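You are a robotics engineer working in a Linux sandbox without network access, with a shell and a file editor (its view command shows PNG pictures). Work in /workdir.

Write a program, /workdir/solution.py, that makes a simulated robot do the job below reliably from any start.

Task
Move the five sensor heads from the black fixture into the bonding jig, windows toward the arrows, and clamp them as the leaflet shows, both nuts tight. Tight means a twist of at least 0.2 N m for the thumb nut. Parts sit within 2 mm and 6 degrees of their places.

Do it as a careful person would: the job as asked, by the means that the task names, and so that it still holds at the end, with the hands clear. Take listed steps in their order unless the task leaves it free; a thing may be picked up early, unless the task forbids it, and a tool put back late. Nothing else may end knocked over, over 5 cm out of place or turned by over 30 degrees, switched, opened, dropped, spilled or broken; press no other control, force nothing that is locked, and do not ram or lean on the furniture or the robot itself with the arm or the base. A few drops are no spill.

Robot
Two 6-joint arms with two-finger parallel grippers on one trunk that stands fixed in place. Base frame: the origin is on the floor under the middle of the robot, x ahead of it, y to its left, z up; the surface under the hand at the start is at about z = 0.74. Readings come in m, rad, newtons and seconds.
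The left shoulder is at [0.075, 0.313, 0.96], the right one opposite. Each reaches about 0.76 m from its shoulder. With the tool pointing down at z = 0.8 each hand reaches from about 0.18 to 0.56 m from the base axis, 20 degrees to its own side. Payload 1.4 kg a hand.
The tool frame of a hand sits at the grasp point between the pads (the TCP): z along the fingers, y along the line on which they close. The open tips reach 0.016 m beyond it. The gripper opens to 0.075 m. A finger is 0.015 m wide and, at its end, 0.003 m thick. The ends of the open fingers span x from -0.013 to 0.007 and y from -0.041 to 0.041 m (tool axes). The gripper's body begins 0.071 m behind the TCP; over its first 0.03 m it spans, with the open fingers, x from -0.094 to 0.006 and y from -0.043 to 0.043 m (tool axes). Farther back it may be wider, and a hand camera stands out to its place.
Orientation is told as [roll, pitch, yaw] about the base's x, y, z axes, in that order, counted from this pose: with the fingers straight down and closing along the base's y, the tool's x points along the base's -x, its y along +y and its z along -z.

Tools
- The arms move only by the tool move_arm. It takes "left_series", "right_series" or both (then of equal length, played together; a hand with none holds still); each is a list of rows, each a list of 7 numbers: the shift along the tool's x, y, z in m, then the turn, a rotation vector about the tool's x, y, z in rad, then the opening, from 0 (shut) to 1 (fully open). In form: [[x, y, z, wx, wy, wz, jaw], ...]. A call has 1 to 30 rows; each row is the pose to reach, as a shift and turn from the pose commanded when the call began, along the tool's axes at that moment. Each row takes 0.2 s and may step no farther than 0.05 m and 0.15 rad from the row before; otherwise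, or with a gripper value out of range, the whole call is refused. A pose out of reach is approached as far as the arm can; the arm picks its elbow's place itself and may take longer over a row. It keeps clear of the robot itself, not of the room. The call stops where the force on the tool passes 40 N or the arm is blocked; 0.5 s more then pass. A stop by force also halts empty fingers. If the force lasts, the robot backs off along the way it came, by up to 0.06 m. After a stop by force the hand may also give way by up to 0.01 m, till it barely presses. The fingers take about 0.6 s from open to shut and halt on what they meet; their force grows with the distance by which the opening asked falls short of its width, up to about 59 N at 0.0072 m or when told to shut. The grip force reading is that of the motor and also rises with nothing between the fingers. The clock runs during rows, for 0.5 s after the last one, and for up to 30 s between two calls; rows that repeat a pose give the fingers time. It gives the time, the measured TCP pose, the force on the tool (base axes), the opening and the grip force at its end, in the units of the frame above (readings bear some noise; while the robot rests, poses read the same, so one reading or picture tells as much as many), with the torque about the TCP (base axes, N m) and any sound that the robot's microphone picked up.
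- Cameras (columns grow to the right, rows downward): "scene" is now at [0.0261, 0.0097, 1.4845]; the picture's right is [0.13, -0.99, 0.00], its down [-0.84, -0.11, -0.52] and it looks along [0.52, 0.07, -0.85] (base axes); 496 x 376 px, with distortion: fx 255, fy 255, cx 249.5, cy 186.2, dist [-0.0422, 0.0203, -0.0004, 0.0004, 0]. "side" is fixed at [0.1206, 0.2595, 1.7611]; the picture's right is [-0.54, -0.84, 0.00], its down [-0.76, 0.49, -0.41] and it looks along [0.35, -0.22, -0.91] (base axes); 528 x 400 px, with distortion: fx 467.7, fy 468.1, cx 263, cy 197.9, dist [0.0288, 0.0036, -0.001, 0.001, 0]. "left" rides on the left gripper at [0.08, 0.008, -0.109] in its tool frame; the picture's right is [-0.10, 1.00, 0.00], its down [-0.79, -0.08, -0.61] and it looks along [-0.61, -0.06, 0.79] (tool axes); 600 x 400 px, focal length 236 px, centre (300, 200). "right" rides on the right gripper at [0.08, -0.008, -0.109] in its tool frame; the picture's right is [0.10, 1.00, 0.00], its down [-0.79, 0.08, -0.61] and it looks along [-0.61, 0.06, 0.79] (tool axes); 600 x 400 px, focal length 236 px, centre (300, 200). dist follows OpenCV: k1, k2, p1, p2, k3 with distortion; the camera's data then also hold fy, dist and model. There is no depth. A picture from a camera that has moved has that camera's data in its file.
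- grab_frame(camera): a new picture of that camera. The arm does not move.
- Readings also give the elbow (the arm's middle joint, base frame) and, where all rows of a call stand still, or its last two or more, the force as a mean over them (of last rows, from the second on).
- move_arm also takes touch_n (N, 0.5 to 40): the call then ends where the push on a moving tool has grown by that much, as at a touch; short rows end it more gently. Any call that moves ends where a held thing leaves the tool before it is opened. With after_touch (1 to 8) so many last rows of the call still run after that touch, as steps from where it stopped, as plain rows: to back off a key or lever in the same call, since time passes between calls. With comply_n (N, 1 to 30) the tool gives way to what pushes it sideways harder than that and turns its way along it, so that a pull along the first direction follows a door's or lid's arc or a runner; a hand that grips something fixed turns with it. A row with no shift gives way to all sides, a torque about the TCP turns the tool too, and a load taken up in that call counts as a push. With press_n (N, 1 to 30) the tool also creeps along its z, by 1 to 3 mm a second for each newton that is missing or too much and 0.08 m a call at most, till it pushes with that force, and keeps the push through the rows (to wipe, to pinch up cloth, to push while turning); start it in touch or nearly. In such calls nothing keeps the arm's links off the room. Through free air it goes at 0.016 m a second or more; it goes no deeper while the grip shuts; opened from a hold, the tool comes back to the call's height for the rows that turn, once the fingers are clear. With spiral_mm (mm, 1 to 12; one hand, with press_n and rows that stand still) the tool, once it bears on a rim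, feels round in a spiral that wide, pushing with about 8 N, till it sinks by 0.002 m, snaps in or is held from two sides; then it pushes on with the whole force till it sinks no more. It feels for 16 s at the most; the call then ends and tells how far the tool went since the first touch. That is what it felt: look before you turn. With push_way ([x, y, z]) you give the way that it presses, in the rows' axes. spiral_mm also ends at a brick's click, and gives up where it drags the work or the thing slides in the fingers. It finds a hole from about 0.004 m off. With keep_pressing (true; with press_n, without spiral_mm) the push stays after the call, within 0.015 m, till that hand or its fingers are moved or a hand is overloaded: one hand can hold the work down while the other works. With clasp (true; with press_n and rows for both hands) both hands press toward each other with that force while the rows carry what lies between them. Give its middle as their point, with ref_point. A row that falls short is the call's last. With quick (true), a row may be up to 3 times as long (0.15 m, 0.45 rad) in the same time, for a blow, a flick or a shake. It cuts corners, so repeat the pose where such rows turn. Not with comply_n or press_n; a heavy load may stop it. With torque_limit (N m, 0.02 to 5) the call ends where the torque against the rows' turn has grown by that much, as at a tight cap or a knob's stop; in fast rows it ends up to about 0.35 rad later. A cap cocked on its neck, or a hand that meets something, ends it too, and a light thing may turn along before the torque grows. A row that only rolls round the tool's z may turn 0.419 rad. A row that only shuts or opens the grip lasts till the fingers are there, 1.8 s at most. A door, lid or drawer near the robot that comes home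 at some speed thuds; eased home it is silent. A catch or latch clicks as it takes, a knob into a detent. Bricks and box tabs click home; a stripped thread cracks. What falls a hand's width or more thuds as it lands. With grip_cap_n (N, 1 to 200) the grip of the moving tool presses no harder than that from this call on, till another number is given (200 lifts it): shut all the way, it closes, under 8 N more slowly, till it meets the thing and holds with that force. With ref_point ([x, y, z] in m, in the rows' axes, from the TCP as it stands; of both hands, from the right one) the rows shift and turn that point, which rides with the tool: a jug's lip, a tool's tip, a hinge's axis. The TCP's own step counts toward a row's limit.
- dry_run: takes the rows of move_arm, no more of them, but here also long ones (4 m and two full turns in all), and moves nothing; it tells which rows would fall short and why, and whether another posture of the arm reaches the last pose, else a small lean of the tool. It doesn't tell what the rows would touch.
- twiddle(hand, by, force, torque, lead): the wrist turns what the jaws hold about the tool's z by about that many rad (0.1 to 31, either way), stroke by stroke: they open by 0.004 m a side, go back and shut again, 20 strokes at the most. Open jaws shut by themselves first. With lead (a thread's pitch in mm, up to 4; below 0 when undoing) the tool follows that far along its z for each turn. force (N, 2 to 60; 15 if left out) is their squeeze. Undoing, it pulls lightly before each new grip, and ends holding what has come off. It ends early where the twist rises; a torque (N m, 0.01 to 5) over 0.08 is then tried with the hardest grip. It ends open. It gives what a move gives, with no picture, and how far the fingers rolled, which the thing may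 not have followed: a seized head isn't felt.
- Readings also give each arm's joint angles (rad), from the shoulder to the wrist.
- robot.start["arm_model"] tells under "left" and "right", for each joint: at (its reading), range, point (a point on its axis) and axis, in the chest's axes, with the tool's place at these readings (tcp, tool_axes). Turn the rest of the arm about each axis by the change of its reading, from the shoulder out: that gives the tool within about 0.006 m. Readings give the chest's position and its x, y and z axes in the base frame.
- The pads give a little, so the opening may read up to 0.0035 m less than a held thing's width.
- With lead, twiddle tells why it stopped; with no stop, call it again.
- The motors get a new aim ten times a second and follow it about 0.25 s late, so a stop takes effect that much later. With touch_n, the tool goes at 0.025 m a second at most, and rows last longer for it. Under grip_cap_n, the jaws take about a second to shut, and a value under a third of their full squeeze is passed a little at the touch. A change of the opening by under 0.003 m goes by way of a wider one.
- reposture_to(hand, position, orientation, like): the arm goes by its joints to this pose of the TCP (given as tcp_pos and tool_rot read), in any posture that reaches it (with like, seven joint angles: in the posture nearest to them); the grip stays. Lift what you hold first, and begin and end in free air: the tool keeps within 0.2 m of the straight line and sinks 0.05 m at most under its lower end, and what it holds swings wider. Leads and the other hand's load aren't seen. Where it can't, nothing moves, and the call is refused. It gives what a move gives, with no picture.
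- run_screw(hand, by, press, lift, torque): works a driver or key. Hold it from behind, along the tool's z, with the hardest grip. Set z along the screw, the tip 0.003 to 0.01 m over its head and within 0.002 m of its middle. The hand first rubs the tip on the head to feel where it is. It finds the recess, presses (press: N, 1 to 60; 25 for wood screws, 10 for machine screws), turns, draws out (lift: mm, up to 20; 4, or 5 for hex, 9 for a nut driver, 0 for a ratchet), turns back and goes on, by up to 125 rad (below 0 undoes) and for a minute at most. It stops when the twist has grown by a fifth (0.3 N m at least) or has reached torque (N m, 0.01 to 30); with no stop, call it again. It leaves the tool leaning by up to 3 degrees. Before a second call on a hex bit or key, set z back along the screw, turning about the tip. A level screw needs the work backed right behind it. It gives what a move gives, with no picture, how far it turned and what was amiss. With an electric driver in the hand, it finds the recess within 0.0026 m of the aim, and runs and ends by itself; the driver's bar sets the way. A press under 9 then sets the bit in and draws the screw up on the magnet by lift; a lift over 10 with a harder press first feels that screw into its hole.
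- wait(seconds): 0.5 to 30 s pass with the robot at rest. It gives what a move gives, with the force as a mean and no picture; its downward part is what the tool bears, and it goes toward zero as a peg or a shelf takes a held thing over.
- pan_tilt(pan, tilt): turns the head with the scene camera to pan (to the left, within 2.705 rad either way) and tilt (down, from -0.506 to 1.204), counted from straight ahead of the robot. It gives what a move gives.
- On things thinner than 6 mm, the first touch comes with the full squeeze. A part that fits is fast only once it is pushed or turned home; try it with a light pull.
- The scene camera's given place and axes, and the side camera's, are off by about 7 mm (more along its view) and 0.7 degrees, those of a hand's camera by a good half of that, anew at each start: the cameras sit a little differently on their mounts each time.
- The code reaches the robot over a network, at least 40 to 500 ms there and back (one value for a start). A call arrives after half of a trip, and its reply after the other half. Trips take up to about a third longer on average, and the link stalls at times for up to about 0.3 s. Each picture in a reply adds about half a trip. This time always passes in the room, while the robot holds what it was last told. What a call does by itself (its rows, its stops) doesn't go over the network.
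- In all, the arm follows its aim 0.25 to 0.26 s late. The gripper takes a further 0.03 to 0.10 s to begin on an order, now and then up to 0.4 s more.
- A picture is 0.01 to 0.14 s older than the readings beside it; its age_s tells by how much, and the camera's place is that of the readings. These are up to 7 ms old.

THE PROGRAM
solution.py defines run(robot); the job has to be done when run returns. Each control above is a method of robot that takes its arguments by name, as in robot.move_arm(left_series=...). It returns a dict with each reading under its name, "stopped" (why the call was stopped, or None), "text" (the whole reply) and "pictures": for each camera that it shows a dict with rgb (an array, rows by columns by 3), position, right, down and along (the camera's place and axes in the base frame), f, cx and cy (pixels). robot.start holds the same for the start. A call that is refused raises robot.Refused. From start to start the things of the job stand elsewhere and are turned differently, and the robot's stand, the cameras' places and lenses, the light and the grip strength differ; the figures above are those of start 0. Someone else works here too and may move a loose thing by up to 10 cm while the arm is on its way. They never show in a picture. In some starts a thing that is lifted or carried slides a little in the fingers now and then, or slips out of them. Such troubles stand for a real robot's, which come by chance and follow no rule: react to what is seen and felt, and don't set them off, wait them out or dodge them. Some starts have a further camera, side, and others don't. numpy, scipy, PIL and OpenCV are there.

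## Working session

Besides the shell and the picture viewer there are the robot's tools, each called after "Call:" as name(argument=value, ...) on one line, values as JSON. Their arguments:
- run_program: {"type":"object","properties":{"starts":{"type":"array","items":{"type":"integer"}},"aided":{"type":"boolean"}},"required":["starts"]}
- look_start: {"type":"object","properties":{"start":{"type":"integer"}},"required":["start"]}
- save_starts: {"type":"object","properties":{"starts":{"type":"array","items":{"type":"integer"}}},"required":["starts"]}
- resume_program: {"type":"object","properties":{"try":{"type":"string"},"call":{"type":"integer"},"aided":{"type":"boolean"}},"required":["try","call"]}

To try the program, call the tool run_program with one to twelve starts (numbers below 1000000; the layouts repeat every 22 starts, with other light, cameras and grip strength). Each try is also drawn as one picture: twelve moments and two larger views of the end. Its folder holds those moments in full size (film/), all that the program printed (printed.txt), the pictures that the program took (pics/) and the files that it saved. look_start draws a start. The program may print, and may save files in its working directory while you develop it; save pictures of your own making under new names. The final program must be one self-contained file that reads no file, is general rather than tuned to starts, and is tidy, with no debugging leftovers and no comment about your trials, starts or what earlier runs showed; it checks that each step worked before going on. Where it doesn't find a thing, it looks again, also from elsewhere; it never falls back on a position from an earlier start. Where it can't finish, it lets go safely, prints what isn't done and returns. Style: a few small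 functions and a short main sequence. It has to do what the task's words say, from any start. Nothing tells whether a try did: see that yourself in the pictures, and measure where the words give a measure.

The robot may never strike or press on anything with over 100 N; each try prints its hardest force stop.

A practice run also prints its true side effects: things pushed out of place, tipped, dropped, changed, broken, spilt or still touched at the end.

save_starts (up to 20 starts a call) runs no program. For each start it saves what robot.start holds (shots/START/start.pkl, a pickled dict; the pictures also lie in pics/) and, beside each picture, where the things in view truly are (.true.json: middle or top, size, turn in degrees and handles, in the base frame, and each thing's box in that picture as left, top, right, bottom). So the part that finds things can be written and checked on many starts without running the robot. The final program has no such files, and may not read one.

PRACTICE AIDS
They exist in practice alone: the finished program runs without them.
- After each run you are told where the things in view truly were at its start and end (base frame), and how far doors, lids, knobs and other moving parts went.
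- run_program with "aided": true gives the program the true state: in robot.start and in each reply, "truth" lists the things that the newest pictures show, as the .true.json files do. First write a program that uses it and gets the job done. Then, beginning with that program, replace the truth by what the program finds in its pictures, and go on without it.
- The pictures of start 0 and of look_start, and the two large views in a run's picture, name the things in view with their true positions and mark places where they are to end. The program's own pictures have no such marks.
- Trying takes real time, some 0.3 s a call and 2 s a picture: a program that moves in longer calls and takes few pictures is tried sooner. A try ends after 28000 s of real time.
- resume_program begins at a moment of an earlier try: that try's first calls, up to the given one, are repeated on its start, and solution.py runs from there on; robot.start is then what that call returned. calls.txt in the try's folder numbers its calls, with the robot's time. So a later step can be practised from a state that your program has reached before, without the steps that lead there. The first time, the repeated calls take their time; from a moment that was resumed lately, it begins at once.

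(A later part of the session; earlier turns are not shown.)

Call:
run_program(starts=[100,90,106,99,91,96,89,104,107,88,92,97], aided=true)

```text
start 100: the program ran to its end; ended at 2125 s after 1005 calls; force stops 0; side effects: none; picture: runs/038_start100/film.png
truly, at the start (base frame, m): sensor head middle [0.52, 0.413, 0.779], turned -90.0 degrees; pressure pad middle [0.361, 0.028, 0.745], turned 15.0 degrees; sensor head middle [0.52, 0.374, 0.779], turned -90.0 degrees; pressure pad middle [0.582, -0.062, 0.745], turned -137.0 degrees; sensor head middle [0.52, 0.335, 0.779], turned -90.0 degrees; pressure pad middle [0.575, -0.346, 0.749], turned -150.0 degrees; sensor head middle [0.52, 0.296, 0.779], turned -90.0 degrees; pressure pad middle [0.673, -0.153, 0.745], turned -138.0 degrees; sensor head middle [0.52, 0.257, 0.779], turned -90.0 degrees; pressure pad middle [0.365, -0.083, 0.745], turned 21.0 degrees; clamp bar middle [0.631, 0.018, 0.745], turned -87.0 degrees; thumb nut middle [0.304, -0.155, 0.747], turned 136.0 degrees; thumb nut middle [0.463, -0.437, 0.747], turned -81.0 degrees; kitting tray middle [0.526, -0.263, 0.744], turned -90.0 degrees
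truly, at the end (base frame, m): sensor head middle [0.5, 0.122, 0.761], turned 0.0 degrees; pressure pad middle [0.5, 0.015, 0.767], turned 0.0 degrees; sensor head middle [0.5, 0.086, 0.761], turned 0.0 degrees; pressure pad middle [0.5, 0.086, 0.767], turned -180.0 degrees; sensor head middle [0.5, 0.05, 0.761], turned 0.0 degrees; pressure pad middle [0.5, 0.122, 0.767], turned -179.0 degrees; sensor head middle [0.5, 0.014, 0.761], turned 0.0 degrees; pressure pad middle [0.5, -0.022, 0.767], turned 180.0 degrees; sensor head middle [0.5, -0.022, 0.761], turned 0.0 degrees; pressure pad middle [0.5, 0.051, 0.767], turned 0.0 degrees; clamp bar middle [0.5, 0.05, 0.779], turned -90.0 degrees; thumb nut middle [0.5, -0.058, 0.791], turned 99.0 degrees; thumb nut middle [0.5, 0.158, 0.791], turned -26.0 degrees
Done: five sensor heads are clamped in the jig, and both nuts are tight.

start 90: the program ran to its end; ended at 2110 s after 1082 calls; force stops 0; side effects: none; picture: runs/038_start90/film.png
truly, at the start (base frame, m): sensor head middle [0.52, 0.463, 0.779], turned -90.0 degrees; pressure pad middle [0.265, -0.097, 0.745], turned 159.0 degrees; sensor head middle [0.52, 0.424, 0.779], turned -90.0 degrees; pressure pad middle [0.62, 0.082, 0.745], turned -101.0 degrees; sensor head middle [0.52, 0.385, 0.779], turned -90.0 degrees; pressure pad middle [0.583, -0.045, 0.745], turned 147.0 degrees; sensor head middle [0.52, 0.346, 0.779], turned -90.0 degrees; pressure pad middle [0.635, -0.007, 0.745], turned 130.0 degrees; sensor head middle [0.52, 0.307, 0.779], turned -90.0 degrees; pressure pad middle [0.312, -0.001, 0.745], turned -102.0 degrees; clamp bar middle [0.364, 0.323, 0.745], turned -92.0 degrees; thumb nut middle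 [0.673, -0.181, 0.747], turned -60.0 degrees; thumb nut middle [0.34, 0.086, 0.747], turned 134.0 degrees; kitting tray middle [0.505, -0.205, 0.744], turned -90.0 degrees
truly, at the end (base frame, m): sensor head middle [0.5, 0.172, 0.761], turned 0.0 degrees; pressure pad middle [0.5, 0.172, 0.767], turned 179.0 degrees; sensor head middle [0.5, 0.136, 0.761], turned 0.0 degrees; pressure pad middle [0.5, 0.1, 0.767], turned -180.0 degrees; sensor head middle [0.5, 0.1, 0.761], turned 0.0 degrees; pressure pad middle [0.5, 0.136, 0.767], turned -180.0 degrees; sensor head middle [0.5, 0.064, 0.761], turned 0.0 degrees; pressure pad middle [0.5, 0.028, 0.767], turned -180.0 degrees; sensor head middle [0.5, 0.028, 0.761], turned 0.0 degrees; pressure pad middle [0.5, 0.064, 0.767], turned 0.0 degrees; clamp bar middle [0.5, 0.101, 0.779], turned 90.0 degrees; thumb nut middle [0.5, 0.208, 0.791], turned -22.0 degrees; thumb nut middle [0.5, -0.008, 0.791], turned 113.0 degrees
T 339 the pressure pad is not where it was
Done: five sensor heads are clamped in the jig, and both nuts are tight.

start 106: the program ran to its end; ended at 1982 s after 1010 calls; force stops 0; side effects: none; picture: runs/038_start106/film.png
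truly, at the start (base frame, m): sensor head middle [0.52, 0.363, 0.779], turned -90.0 degrees; pressure pad middle [0.365, 0.041, 0.745], turned 176.0 degrees; sensor head middle [0.52, 0.324, 0.779], turned -90.0 degrees; pressure pad middle [0.317, -0.356, 0.745], turned -83.0 degrees; sensor head middle [0.52, 0.285, 0.779], turned -90.0 degrees; pressure pad middle [0.381, -0.093, 0.745], turned -91.0 degrees; sensor head middle [0.52, 0.246, 0.779], turned -90.0 degrees; pressure pad middle [0.543, -0.326, 0.749], turned 49.0 degrees; sensor head middle [0.52, 0.207, 0.779], turned -90.0 degrees; pressure pad middle [0.362, -0.308, 0.745], turned 152.0 degrees; clamp bar middle [0.633, 0.095, 0.745], turned 77.0 degrees; thumb nut middle [0.654, -0.194, 0.747], turned -31.0 degrees; thumb nut middle [0.394, -0.038, 0.747], turned 74.0 degrees; kitting tray middle [0.525, -0.325, 0.744], turned -88.0 degrees
truly, at the end (base frame, m): sensor head middle [0.5, 0.072, 0.761], turned 0.0 degrees; pressure pad middle [0.5, -0.036, 0.767], turned 180.0 degrees; sensor head middle [0.5, 0.036, 0.761], turned 0.0 degrees; pressure pad middle [0.5, 0.072, 0.767], turned 0.0 degrees; sensor head middle [0.5, 0.0, 0.761], turned 0.0 degrees; pressure pad middle [0.5, -0.072, 0.767], turned 180.0 degrees; sensor head middle [0.5, -0.036, 0.761], turned 0.0 degrees; pressure pad middle [0.5, 0.036, 0.767], turned 0.0 degrees; sensor head middle [0.5, -0.072, 0.761], turned 0.0 degrees; pressure pad middle [0.5, 0.0, 0.767], turned 180.0 degrees; clamp bar middle [0.499, -0.001, 0.779], turned 90.0 degrees; thumb nut middle [0.5, 0.108, 0.791], turned -19.0 degrees; thumb nut middle [0.5, -0.108, 0.791], turned 20.0 degrees; kitting tray middle [0.525, -0.325, 0.744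], turned -88.0 degrees
T 46 the fingers did not shut on the clamp bar
T 52 not all parts are within easy reach
Done: five sensor heads are clamped in the jig, and both nuts are tight.

start 99: the program ran to its end; ended at 1682 s after 770 calls; force stops 0; side effects: none; picture: runs/038_start99/film.png
truly, at the start (base frame, m): sensor head middle [0.52, 0.413, 0.779], turned -90.0 degrees; pressure pad middle [0.385, 0.046, 0.745], turned 173.0 degrees; sensor head middle [0.52, 0.374, 0.779], turned -90.0 degrees; pressure pad middle [0.585, -0.031, 0.745], turned -141.0 degrees; sensor head middle [0.52, 0.335, 0.779], turned -90.0 degrees; pressure pad middle [0.404, -0.396, 0.745], turned 17.0 degrees; sensor head middle [0.52, 0.296, 0.779], turned -90.0 degrees; pressure pad middle [0.315, -0.065, 0.745], turned 102.0 degrees; sensor head middle [0.52, 0.257, 0.779], turned -90.0 degrees; pressure pad middle [0.659, -0.171, 0.745], turned -106.0 degrees; clamp bar middle [0.641, -0.012, 0.745], turned -84.0 degrees; thumb nut middle [0.537, -0.352, 0.751], turned 158.0 degrees; thumb nut middle [0.526, -0.409, 0.747], turned 161.0 degrees; kitting tray middle [0.505, -0.255, 0.744], turned -90.0 degrees
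truly, at the end (base frame, m): sensor head middle [0.5, 0.122, 0.761], turned 0.0 degrees; pressure pad middle [0.5, -0.022, 0.767], turned 180.0 degrees; sensor head middle [0.5, 0.086, 0.761], turned 0.0 degrees; pressure pad middle [0.585, -0.031, 0.745], turned -141.0 degrees; sensor head middle [0.5, 0.05, 0.761], turned 0.0 degrees; pressure pad middle [0.404, -0.396, 0.745], turned 17.0 degrees; sensor head middle [0.5, 0.014, 0.761], turned 0.0 degrees; pressure pad middle [0.315, -0.065, 0.745], turned 102.0 degrees; sensor head middle [0.5, -0.022, 0.761], turned 0.0 degrees; pressure pad middle [0.286, 0.006, 0.745], turned -1.0 degrees; clamp bar middle [0.341, 0.012, 0.745], turned -70.0 degrees; thumb nut middle [0.537, -0.352, 0.751], turned 158.0 degrees; thumb nut middle [0.526, -0.409, 0.747], turned 161.0 degrees
T 308 the pressure pad is not where it was
T 391 the left arm stopped: out of reach
T 433 the left arm stopped: out of reach
T 475 the left arm stopped: out of reach
T 520 the right arm stopped: out of reach
T 561 the left arm stopped: out of reach
T 606 the right arm stopped: out of reach
T 647 the left arm stopped: out of reach
T 692 the right arm stopped: out of reach
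T 733 the left arm stopped: out of reach
Not done (no pressure pad comes to its seat): 4 x pressure pad not in place; 1 x clamp bar not in place; 2 x thumb nut not in place; the nuts are not both tight.

start 91: the program ran to its end; ended at 2207 s after 1050 calls; force stops 0; side effects: none; picture: runs/038_start91/film.png
truly, at the start (base frame, m): sensor head middle [0.52, 0.363, 0.779], turned -90.0 degrees; pressure pad middle [0.376, -0.001, 0.745], turned 119.0 degrees; sensor head middle [0.52, 0.324, 0.779], turned -90.0 degrees; pressure pad middle [0.686, -0.162, 0.745], turned -143.0 degrees; sensor head middle [0.52, 0.285, 0.779], turned -90.0 degrees; pressure pad middle [0.319, -0.207, 0.745], turned 70.0 degrees; sensor head middle [0.52, 0.246, 0.779], turned -90.0 degrees; pressure pad middle [0.644, -0.191, 0.745], turned -83.0 degrees; sensor head middle [0.529, 0.174, 0.757], turned -177.0 degrees; pressure pad middle [0.348, -0.116, 0.745], turned 149.0 degrees; clamp bar middle [0.593, -0.035, 0.745], turned -83.0 degrees; thumb nut middle [0.452, -0.261, 0.751], turned 59.0 degrees; thumb nut middle [0.526, -0.461, 0.747], turned -22.0 degrees; kitting tray middle [0.505, -0.305, 0.744], turned -90.0 degrees
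truly, at the end (base frame, m): sensor head middle [0.5, 0.072, 0.761], turned 0.0 degrees; pressure pad middle [0.5, -0.036, 0.767], turned 0.0 degrees; sensor head middle [0.5, 0.036, 0.761], turned 0.0 degrees; pressure pad middle [0.5, -0.072, 0.767], turned -180.0 degrees; sensor head middle [0.5, 0.0, 0.761], turned 0.0 degrees; pressure pad middle [0.5, 0.037, 0.767], turned 0.0 degrees; sensor head middle [0.5, -0.036, 0.761], turned 0.0 degrees; pressure pad middle [0.5, 0.073, 0.767], turned 0.0 degrees; sensor head middle [0.5, -0.072, 0.761], turned 0.0 degrees; pressure pad middle [0.5, 0.0, 0.767], turned 180.0 degrees; clamp bar middle [0.499, 0.001, 0.779], turned -90.0 degrees; thumb nut middle [0.5, -0.108, 0.791], turned 82.0 degrees; thumb nut middle [0.5, 0.108, 0.791], turned 24.0 degrees
T 687 the right arm stopped: stopped in row 8 (right hand): the held thing l
Done: five sensor heads are clamped in the jig, and both nuts are tight.

start 96: the program ran to its end; ended at 3121 s after 1388 calls; force stops 0; side effects: none; picture: runs/038_start96/film.png
truly, at the start (base frame, m): sensor head middle [0.57, 0.363, 0.779], turned -90.0 degrees; pressure pad middle [0.454, 0.044, 0.745], turned 177.0 degrees; sensor head middle [0.57, 0.324, 0.779], turned -90.0 degrees; pressure pad middle [0.45, -0.073, 0.745], turned 167.0 degrees; sensor head middle [0.57, 0.285, 0.779], turned -90.0 degrees; pressure pad middle [0.707, -0.119, 0.745], turned 0.0 degrees; sensor head middle [0.57, 0.246, 0.779], turned -90.0 degrees; pressure pad middle [0.374, -0.404, 0.745], turned 7.0 degrees; sensor head middle [0.57, 0.207, 0.779], turned -90.0 degrees; pressure pad middle [0.388, -0.151, 0.745], turned 178.0 degrees; clamp bar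 middle [0.632, 0.134, 0.745], turned -93.0 degrees; thumb nut middle [0.506, -0.301, 0.751], turned 40.0 degrees; thumb nut middle [0.711, -0.217, 0.747], turned -129.0 degrees; kitting tray middle [0.554, -0.278, 0.744], turned -93.0 degrees
truly, at the end (base frame, m): sensor head middle [0.55, 0.072, 0.761], turned 0.0 degrees; pressure pad middle [0.55, -0.035, 0.767], turned 180.0 degrees; sensor head middle [0.55, 0.036, 0.761], turned 0.0 degrees; pressure pad middle [0.55, -0.071, 0.767], turned 180.0 degrees; sensor head middle [0.55, 0.0, 0.761], turned 0.0 degrees; pressure pad middle [0.658, -0.08, 0.749], turned -153.0 degrees; sensor head middle [0.55, -0.036, 0.761], turned 0.0 degrees; pressure pad middle [0.55, 0.036, 0.767], turned 0.0 degrees; sensor head middle [0.55, -0.072, 0.761], turned 0.0 degrees; pressure pad middle [0.55, 0.001, 0.767], turned 180.0 degrees; clamp bar middle [0.331, 0.002, 0.745], turned -71.0 degrees; thumb nut middle [0.506, -0.301, 0.751], turned 40.0 degrees; thumb nut middle [0.388, -0.003, 0.747], turned -87.0 degrees
T 73 the right arm stopped: stopped in row 10 (right hand): the held thing 
T 94 not all parts are within easy reach
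T 102 the pressure pad is not where it was
T 102 not all parts are within easy reach
T 110 the pressure pad is not where it was
T 110 not all parts are within easy reach
T 116 the pressure pad is not where it was
T 116 not all parts are within easy reach
T 124 the pressure pad is not where it was
T 124 not all parts are within easy reach
T 562 the pressure pad is not where it was
T 597 the pressure pad is not where it was
T 597 not all parts are within easy reach
T 605 the pressure pad is not where it was
T 650 the pressure pad is not where it was
T 650 not all parts are within easy reach
T 664 the pressure pad is not where it was
T 699 the pressure pad is not where it was
T 699 not all parts are within easy reach
T 710 the pressure pad is not where it was
T 745 the pressure pad is not where it was
T 745 not all parts are within easy reach
T 827 the pressure pad is not where it was
T 862 the pressure pad is not where it was
T 862 not all parts are within easy reach
T 878 the pressure pad is not where it was
T 913 the pressure pad is not where it was
T 913 not all parts are within easy reach
T 988 the pressure pad is not where it was
T 1029 the pressure pad is not where it was
T 1029 not all parts are within easy reach
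T 1045 the pressure pad is not where it was
T 1094 the pressure pad is not where it was
T 1094 not all parts are within easy reach
T 1110 the pressure pad is not where it was
T 1145 the pressure pad is not where it was
T 1145 not all parts are within easy reach
T 1153 the pressure pad is not where it was
T 1188 the pressure pad is not where it was
T 1188 not all parts are within easy reach
T 1204 the pressure pad is not where it was
T 1258 the pressure pad is not where it was
T 1258 not all parts are within easy reach
T 1274 the pressure pad is not where it was
T 1348 the fingers did not shut on the pressure pad
T 1386 the pressure pad is not where it was
T 1386 not all parts are within easy reach
Not done (no pressure pad comes to its seat): 1 x pressure pad not in place; 1 x clamp bar not in place; 2 x thumb nut not in place; the nuts are not both tight.

start 89: the program ran to its end; ended at 2409 s after 1068 calls; force stops 0; side effects: none; picture: runs/038_start89/film.png
truly, at the start (base frame, m): sensor head middle [0.57, 0.363, 0.779], turned -90.0 degrees; pressure pad middle [0.44, 0.002, 0.745], turned -19.0 degrees; sensor head middle [0.57, 0.324, 0.779], turned -90.0 degrees; pressure pad middle [0.704, -0.029, 0.745], turned -81.0 degrees; sensor head middle [0.57, 0.285, 0.779], turned -90.0 degrees; pressure pad middle [0.461, -0.247, 0.745], turned 63.0 degrees; sensor head middle [0.57, 0.246, 0.779], turned -90.0 degrees; pressure pad middle [0.545, -0.223, 0.749], turned 83.0 degrees; sensor head middle [0.57, 0.207, 0.779], turned -90.0 degrees; pressure pad middle [0.56, -0.366, 0.749], turned -46.0 degrees; clamp bar middle [0.648, 0.037, 0.745], turned -85.0 degrees; thumb nut middle [0.661, -0.127, 0.747], turned 128.0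 degrees; thumb nut middle [0.384, -0.114, 0.747], turned -159.0 degrees; kitting tray middle [0.575, -0.321, 0.744], turned -92.0 degrees
truly, at the end (base frame, m): sensor head middle [0.55, 0.072, 0.761], turned 0.0 degrees; pressure pad middle [0.55, -0.072, 0.767], turned 0.0 degrees; sensor head middle [0.55, 0.036, 0.761], turned 0.0 degrees; pressure pad middle [0.704, -0.029, 0.745], turned -81.0 degrees; sensor head middle [0.55, 0.0, 0.761], turned 0.0 degrees; pressure pad middle [0.55, 0.0, 0.767], turned 0.0 degrees; sensor head middle [0.55, -0.036, 0.761], turned 0.0 degrees; pressure pad middle [0.55, -0.036, 0.767], turned 0.0 degrees; sensor head middle [0.55, -0.072, 0.761], turned 0.0 degrees; pressure pad middle [0.55, 0.036, 0.767], turned 0.0 degrees; clamp bar middle [0.362, 0.043, 0.745], turned -70.0 degrees; thumb nut middle [0.661, -0.127, 0.747], turned 128.0 degrees; thumb nut middle [0.384, -0.114, 0.747], turned -159.0 degrees
T 234 STRAY sensor head [-0.3 -1.4  4.6 -9.5  0.6 -2.4] True
T 234 the sensor head does not sit right
T 246 STRAY sensor head [ -0.3  -1.6   4.8 -10.    0.4  -2.1] True
T 374 STRAY sensor head [ -0.3  69.8   4.5 -10.7   1.   -1.9] True
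T 374 the sensor head does not sit right
T 400 STRAY sensor head [ -0.4  69.7   4.7 -11.4   0.9  -1. ] True
T 420 the fingers did not shut on the sensor head
T 653 the pressure pad is not where it was
T 700 the pressure pad is not where it was
T 747 the pressure pad is not where it was
T 794 the pressure pad is not where it was
T 841 the pressure pad is not where it was
T 888 the pressure pad is not where it was
T 935 the pressure pad is not where it was
T 982 the pressure pad is not where it was
T 1029 the pressure pad is not where it was
Not done (no pressure pad comes to its seat): 1 x pressure pad not in place; 1 x clamp bar not in place; 2 x thumb nut not in place; the nuts are not both tight.

start 104: the program ran to its end; ended at 2087 s after 978 calls; force stops 0; side effects: none; picture: runs/038_start104/film.png
truly, at the start (base frame, m): sensor head middle [0.52, 0.363, 0.779], turned -90.0 degrees; pressure pad middle [0.429, -0.362, 0.745], turned -23.0 degrees; sensor head middle [0.52, 0.324, 0.779], turned -90.0 degrees; pressure pad middle [0.588, -0.156, 0.745], turned -95.0 degrees; sensor head middle [0.52, 0.285, 0.779], turned -90.0 degrees; pressure pad middle [0.455, -0.305, 0.745], turned 12.0 degrees; sensor head middle [0.52, 0.246, 0.779], turned -90.0 degrees; pressure pad middle [0.664, -0.013, 0.745], turned 111.0 degrees; sensor head middle [0.52, 0.207, 0.779], turned -90.0 degrees; pressure pad middle [0.4, -0.141, 0.745], turned -90.0 degrees; clamp bar middle [0.302, 0.088, 0.745], turned 76.0 degrees; thumb nut middle [0.357, -0.079, 0.747], turned 24.0 degrees; thumb nut middle [0.574, -0.257, 0.751], turned 125.0 degrees; kitting tray middle [0.541, -0.353, 0.744], turned -90.0 degrees
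truly, at the end (base frame, m): sensor head middle [0.5, 0.072, 0.761], turned 0.0 degrees; pressure pad middle [0.5, 0.072, 0.767], turned 0.0 degrees; sensor head middle [0.5, 0.036, 0.761], turned 0.0 degrees; pressure pad middle [0.5, 0.0, 0.767], turned -179.0 degrees; sensor head middle [0.5, 0.0, 0.761], turned 0.0 degrees; pressure pad middle [0.5, 0.036, 0.767], turned 0.0 degrees; sensor head middle [0.5, -0.036, 0.761], turned 0.0 degrees; pressure pad middle [0.5, -0.036, 0.767], turned -180.0 degrees; sensor head middle [0.5, -0.072, 0.761], turned 0.0 degrees; pressure pad middle [0.5, -0.072, 0.767], turned 180.0 degrees; clamp bar middle [0.5, 0.001, 0.779], turned 90.0 degrees; thumb nut middle [0.5, -0.108, 0.791], turned -23.0 degrees; thumb nut middle [0.5, 0.108, 0.791], turned 145.0 degrees
T 790 the thumb nut is not where it was
Done: five sensor heads are clamped in the jig, and both nuts are tight.

start 107: the program ran to its end; ended at 2219 s after 1096 calls; force stops 0; side effects: none; picture: runs/038_start107/film.png
truly, at the start (base frame, m): sensor head middle [0.52, 0.363, 0.779], turned -90.0 degrees; pressure pad middle [0.652, -0.391, 0.745], turned -35.0 degrees; sensor head middle [0.52, 0.324, 0.779], turned -90.0 degrees; pressure pad middle [0.396, -0.319, 0.745], turned 177.0 degrees; sensor head middle [0.52, 0.285, 0.779], turned -90.0 degrees; pressure pad middle [0.411, 0.049, 0.745], turned 45.0 degrees; sensor head middle [0.52, 0.246, 0.779], turned -90.0 degrees; pressure pad middle [0.354, -0.023, 0.745], turned -36.0 degrees; sensor head middle [0.52, 0.207, 0.779], turned -90.0 degrees; pressure pad middle [0.49, -0.337, 0.749], turned -122.0 degrees; clamp bar middle [0.639, -0.109, 0.745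], turned 87.0 degrees; thumb nut middle [0.313, -0.221, 0.747], turned -15.0 degrees; thumb nut middle [0.292, -0.282, 0.747], turned -18.0 degrees; kitting tray middle [0.505, -0.305, 0.744], turned -90.0 degrees
truly, at the end (base frame, m): sensor head middle [0.5, 0.072, 0.761], turned 0.0 degrees; pressure pad middle [0.5, 0.071, 0.767], turned 0.0 degrees; sensor head middle [0.5, 0.036, 0.761], turned 0.0 degrees; pressure pad middle [0.5, 0.0, 0.767], turned -180.0 degrees; sensor head middle [0.5, 0.0, 0.761], turned 0.0 degrees; pressure pad middle [0.5, -0.036, 0.767], turned 0.0 degrees; sensor head middle [0.5, -0.036, 0.761], turned 0.0 degrees; pressure pad middle [0.5, -0.072, 0.767], turned 0.0 degrees; sensor head middle [0.5, -0.072, 0.761], turned 0.0 degrees; pressure pad middle [0.5, 0.036, 0.767], turned 180.0 degrees; clamp bar middle [0.499, 0.0, 0.779], turned 90.0 degrees; thumb nut middle [0.5, -0.108, 0.791], turned -42.0 degrees; thumb nut middle [0.5, 0.108, 0.791], turned 26.0 degrees
Done: five sensor heads are clamped in the jig, and both nuts are tight.

start 88: the program ran to its end; ended at 2182 s after 1000 calls; force stops 0; side effects: none; picture: runs/038_start88/film.png
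truly, at the start (base frame, m): sensor head middle [0.52, 0.363, 0.779], turned -90.0 degrees; pressure pad middle [0.369, -0.23, 0.745], turned -71.0 degrees; sensor head middle [0.52, 0.324, 0.779], turned -90.0 degrees; pressure pad middle [0.394, -0.082, 0.745], turned 91.0 degrees; sensor head middle [0.52, 0.285, 0.779], turned -90.0 degrees; pressure pad middle [0.405, 0.021, 0.745], turned -106.0 degrees; sensor head middle [0.52, 0.246, 0.779], turned -90.0 degrees; pressure pad middle [0.658, -0.19, 0.745], turned 4.0 degrees; sensor head middle [0.52, 0.207, 0.779], turned -90.0 degrees; pressure pad middle [0.402, -0.14, 0.745], turned -145.0 degrees; clamp bar middle [0.625, 0.264, 0.745], turned 75.0 degrees; thumb nut middle [0.638, 0.033, 0.747], turned 29.0 degrees; thumb nut middle [0.406, -0.027, 0.747], turned -137.0 degrees; kitting tray middle [0.505, -0.305, 0.744], turned -90.0 degrees
truly, at the end (base frame, m): sensor head middle [0.5, 0.072, 0.761], turned 0.0 degrees; pressure pad middle [0.5, 0.036, 0.767], turned 0.0 degrees; sensor head middle [0.5, 0.036, 0.761], turned 0.0 degrees; pressure pad middle [0.5, -0.072, 0.767], turned 0.0 degrees; sensor head middle [0.5, 0.0, 0.761], turned 0.0 degrees; pressure pad middle [0.5, -0.036, 0.767], turned 180.0 degrees; sensor head middle [0.5, -0.036, 0.761], turned 0.0 degrees; pressure pad middle [0.5, 0.072, 0.767], turned -1.0 degrees; sensor head middle [0.5, -0.072, 0.761], turned 0.0 degrees; pressure pad middle [0.5, 0.0, 0.767], turned -180.0 degrees; clamp bar middle [0.499, -0.001, 0.779], turned -90.0 degrees; thumb nut middle [0.5, 0.108, 0.791], turned -30.0 degrees; thumb nut middle [0.5, -0.108, 0.791], turned 168.0 degrees
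T 310 the pressure pad is not where it was
Done: five sensor heads are clamped in the jig, and both nuts are tight.

start 92: the program ran to its end; ended at 1919 s after 977 calls; force stops 0; side effects: none; picture: runs/038_start92/film.png
truly, at the start (base frame, m): sensor head middle [0.52, 0.513, 0.779], turned -90.0 degrees; pressure pad middle [0.694, -0.198, 0.745], turned -131.0 degrees; sensor head middle [0.52, 0.474, 0.779], turned -90.0 degrees; pressure pad middle [0.403, 0.237, 0.745], turned 153.0 degrees; sensor head middle [0.52, 0.435, 0.779], turned -90.0 degrees; pressure pad middle [0.485, -0.132, 0.749], turned -157.0 degrees; sensor head middle [0.52, 0.396, 0.779], turned -90.0 degrees; pressure pad middle [0.462, -0.097, 0.749], turned -75.0 degrees; sensor head middle [0.52, 0.357, 0.779], turned -90.0 degrees; pressure pad middle [0.423, -0.06, 0.749], turned -151.0 degrees; clamp bar middle [0.579, 0.062, 0.745], turned -91.0 degrees; thumb nut middle [0.411, -0.013, 0.751], turned 110.0 degrees; thumb nut middle [0.355, -0.04, 0.751], turned 137.0 degrees; kitting tray middle [0.387, -0.073, 0.744], turned -57.0 degrees
truly, at the end (base frame, m): sensor head middle [0.5, 0.222, 0.761], turned 0.0 degrees; pressure pad middle [0.5, 0.078, 0.767], turned 0.0 degrees; sensor head middle [0.5, 0.186, 0.761], turned 0.0 degrees; pressure pad middle [0.5, 0.114, 0.767], turned -180.0 degrees; sensor head middle [0.5, 0.15, 0.761], turned 0.0 degrees; pressure pad middle [0.5, 0.222, 0.767], turned -179.0 degrees; sensor head middle [0.5, 0.114, 0.761], turned 0.0 degrees; pressure pad middle [0.5, 0.186, 0.767], turned 0.0 degrees; sensor head middle [0.5, 0.078, 0.761], turned 0.0 degrees; pressure pad middle [0.5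, 0.15, 0.767], turned -180.0 degrees; clamp bar middle [0.5, 0.149, 0.779], turned -90.0 degrees; thumb nut middle [0.5, 0.042, 0.791], turned 15.0 degrees; thumb nut middle [0.5, 0.258, 0.791], turned 166.0 degrees
T 455 the pressure pad is not where it was
Done: five sensor heads are clamped in the jig, and both nuts are tight.

start 97: the program ran to its end; ended at 2241 s after 1062 calls; force stops 0; side effects: none; picture: runs/038_start97/film.png
truly, at the start (base frame, m): sensor head middle [0.52, 0.413, 0.779], turned -90.0 degrees; pressure pad middle [0.597, 0.031, 0.745], turned 116.0 degrees; sensor head middle [0.52, 0.374, 0.779], turned -90.0 degrees; pressure pad middle [0.317, -0.273, 0.745], turned 116.0 degrees; sensor head middle [0.52, 0.335, 0.779], turned -90.0 degrees; pressure pad middle [0.619, -0.059, 0.745], turned 92.0 degrees; sensor head middle [0.52, 0.296, 0.779], turned -90.0 degrees; pressure pad middle [0.496, -0.206, 0.749], turned -166.0 degrees; sensor head middle [0.52, 0.257, 0.779], turned -90.0 degrees; pressure pad middle [0.575, -0.356, 0.749], turned -158.0 degrees; clamp bar middle [0.382, 0.133, 0.745], turned 85.0 degrees; thumb nut middle [0.527, -0.425, 0.749], turned 71.0 degrees; thumb nut middle [0.512, -0.254, 0.751], turned 34.0 degrees; kitting tray middle [0.517, -0.292, 0.744], turned -84.0 degrees
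truly, at the end (base frame, m): sensor head middle [0.5, 0.122, 0.761], turned 0.0 degrees; pressure pad middle [0.5, -0.021, 0.767], turned -180.0 degrees; sensor head middle [0.5, 0.086, 0.761], turned 0.0 degrees; pressure pad middle [0.5, 0.086, 0.767], turned 180.0 degrees; sensor head middle [0.5, 0.05, 0.761], turned 0.0 degrees; pressure pad middle [0.5, 0.014, 0.767], turned -180.0 degrees; sensor head middle [0.5, 0.014, 0.761], turned 0.0 degrees; pressure pad middle [0.5, 0.051, 0.767], turned -180.0 degrees; sensor head middle [0.5, -0.022, 0.761], turned 0.0 degrees; pressure pad middle [0.5, 0.122, 0.767], turned -179.0 degrees; clamp bar middle [0.5, 0.05, 0.779], turned 90.0 degrees; thumb nut middle [0.5, 0.158, 0.791], turned -165.0 degrees; thumb nut middle [0.5, -0.058, 0.791], turned 33.0 degrees
T 279 the pressure pad is not where it was
Done: five sensor heads are clamped in the jig, and both nuts are tight.
```

```bash
cd /workdir && wc -l src/*.py && cat src/f_plan.py
```

```text
   70 src/a_geom.py
  259 src/b_vision.py
  280 src/c_arm.py
   47 src/d_cal.py
  128 src/e_survey.py
  126 src/f_plan.py
   69 src/g_bench.py
  350 src/h_handle.py
  145 src/i_main.py
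 1474 total
# ---------------------------------------------------------------- choosing grips

PINCH = np.array([3, 0, 13]) * MM


def dots(corners, step):
    """Points along all lines between some corners."""
    return np.vstack([np.linspace(a, b, 2 + int(norm(b - a) / step)) for a, b in itertools.combinations(corners, 2)])


FINGER_DOTS = np.vstack([dots(ends, step * MM) for k, step in ((0, 3), (4, 3), (8, 6))
                         for ring in np.linspace(FINGER[k:k + 4], FINGER[k + 4:k + 8], 8) for ends in (ring[::2], ring[1::2])])
PALM_DOTS, CAMERA_DOTS = dots(PALM, .03), dots(CAMERA, .015)


class Grip:
    """A way to hold a part: the tool's pose in the part's frame as it shuts, and once the part has settled
    between the fingers; the width held, how far the higher finger reaches down the part's side, how awkward
    the grip is, and whether it is fine enough to seat the part."""

    def __init__(self, kind, yaw, lean, roll, along, higher):
        across = abs(np.sin(yaw)) > .5
        self.kind, self.yaw, self.lean, self.roll, self.along = kind, yaw, lean, roll, along
        self.width, self.rolled, slope = kind.size[0 if across else 1], abs(roll) > 10 * DEG, abs(np.sin(roll))
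        self.height = kind.grip_height + higher - 4.5 * MM * slope * (kind is not HEAD)
        self.overlap = kind.size[2] - self.height - self.width * slope + self.rolled * MM
        self.cost = ((lean / DEG - 18) ** 2 / 200 + (roll / DEG) ** 2 / 60 + across +
                     6 * abs(along) / kind.size[0] + (max(0, abs(along) - .05) / .012) ** 2 + abs(higher) / MM)
        self.carry = .09 + abs(along)
        self.fine = lean < (26 if kind is NUT else 36) * DEG and not (higher or self.rolled) and (
            -.06 < along < -.03 if kind is BAR else along >= 0)
        self.take, self.keep = downward(yaw, lean, roll), downward(yaw, lean)
        for T in self.take, self.keep:
            T[:3, 3] = along * flat(0, 0, 0, yaw)[:3, 0] - apply(T, PINCH)
            T[2, 3] += self.height - apply(T, np.vstack(fingers(self.width)))[:, 2].min()

    def opening(self, arm, T):
        """An opening with which the fingers pass the part as the shoulder's arc brings them down to T."""
        ray = T[:3, 3] - arm.root[:3, 3]
        slant = abs(ray[2] * (ray[:2] @ T[:2, 1]) / (ray[:2] @ ray[:2]))
        return self.width + 9 * MM + 2 * slant * (self.kind.size[2] - self.height)


def grips(kind):
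    yaws = {HEAD: (0, 90, 180, 270), PAD: (0, 90)}.get(kind, (0,))
    alongs = {BAR: range(-72, 73, 18), PAD: (0, -5, -9), NUT: (2,)}.get(kind, (0,))
    rolls, highers = (0, -8, 8, -12, 12, -16, 16, -20, 20), {HEAD: (0, -2.4), BAR: (0,)}.get(kind, (0, 3))
    ways = [Grip(kind, yaw * DEG, lean * DEG, roll * DEG, along * MM, higher * MM)
            for yaw, lean, roll, along, higher in itertools.product(yaws, range(5, 56, 5), rolls, alongs, highers)]
    return sorted((grip for grip in ways if grip.overlap > 3 * MM), key=lambda grip: grip.cost)


GRIPS = {kind: grips(kind) for kind in (HEAD, PAD, BAR, NUT)}


def clearance(arm, grip, T, tool, solids):
    """How near a hand comes to the table or to some bodies as it holds a part at T; none if they hide the part."""
    body = apply(T @ tool, np.vstack([PALM_DOTS, apply(arm.mount, CAMERA_DOTS)]))
    finger = FINGER_DOTS + (0, grip.opening(arm, T @ tool) / 2, 0)
    points = np.vstack([body, apply(T @ tool, finger), apply(T @ tool, finger * (1, -1, 1))])
    points[:, 2] = points[:, 2].clip(T[2, 3] + 2 * MM)
    eye, middle = (T @ tool @ arm.mount)[:3, 3], apply(T, [.7 * grip.kind.size * EZ])
    if any(hidden(planes, eye, middle, 0)[0] for planes in solids):
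        return 0
    return min(body[:, 2].min() - TABLE, *(outside(planes, points).min() for planes in solids))


def easiest(arm, grip, poses, tool, solids, limit):
    """Of some poses of a part, that in which a hand holds it most easily, with the cost, if that is under limit.
    A stretched arm counts against a pose, for its elbow is unsteady, and so do the arm's latest mishaps."""
    best, reachable = (limit, None), []
    for T in poses:
        room, (x, y) = arm.room(T @ tool), T[:2, 3] - arm.root[:2, 3]
        turned = wrapped(heading(T) + grip.yaw - np.arctan2(y, x))
        cost = 2 * max(0, 1 - room.min() / .3) ** 2 + 24 * max(0, .52 - room[2]) ** 2 + turned ** 2 / 8 + arm.mishaps / 4
        reachable += [(cost, T)] * int(room.min() > .07)
    for cost, T in sorted(reachable, key=lambda item: item[0]):
        if cost < best[0]:
            clear = clearance(arm, grip, T, tool, solids)
            cost += 2 * max(0, 1 - clear / (2 * MM)) if clear > .5 * MM else np.inf
            best = min(best, (cost, T), key=lambda item: item[0])
    return best


class Move:
    """The cheapest way to take a part from where it lies to one of some poses in one go."""

    def __init__(self, arms, kind, source, targets, solids, fine=False, limit=30.0):
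        self.cost, self.arm = limit, None
        sources, targets = kind.alike(source), [T for target in targets for T in kind.alike(target)]
        for grip, arm in itertools.product(GRIPS[kind], arms):
            if grip.cost < self.cost and (grip.fine or not fine):
                take, source = easiest(arm, grip, sources, grip.take, solids, self.cost - grip.cost)
                if source is not None:
                    keep, target = easiest(arm, grip, targets, grip.keep, solids, self.cost - grip.cost - take)
                    if target is not None:
                        self.cost, self.arm, self.grip = grip.cost + take + keep, arm, grip
                        self.source, self.target = source, target


def free_spots(bench, thing):
    """Poses on the table before the jig in which a part lies well clear of all else, the handiest first."""
    solids, outline = bench.solids(thing), dots(thing.kind.corners, .01)
    yaws = {HEAD: range(0, 360, 45), PAD: range(0, 180, 45), BAR: (70, 90, 110), NUT: (0,)}[thing.kind]
    middle = np.mean([arm.root[:2, 3] for arm in bench.arms], 0) + (.32, 0)
    places = sorted(itertools.product(np.arange(-.1, -.23, -.03), np.arange(-.24, .25, .04)), key=lambda xy: norm(xy - middle))
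    for x, y in places:
        poses = [flat(x, y, TABLE, yaw * DEG) for yaw in yaws]
        yield from (T for T in poses if min(outside(planes, apply(T, outline)).min() for planes in solids) > .022)


def plan(bench, thing, seat):
    """A part's next move: to its seat, or to a free spot from which that is much easier."""
    kind, solids = thing.kind, bench.solids(thing)
    best = Move(bench.arms, kind, thing.pose, [seat], solids, True)
    total = best.cost - 1.5
    for spot in itertools.islice(free_spots(bench, thing), 16):
        if total < 1.5:
            break
        then = Move(bench.arms, kind, spot, [seat], solids, True, total)
        first = Move(bench.arms, kind, thing.pose, [spot], solids, limit=2 * (total - then.cost))
        if then.arm and first.arm:
            best, total = first, then.cost + first.cost / 2
    if not best.arm:
        raise Trouble(f"no hand can take the {kind.name} where it lies")
    return best
```

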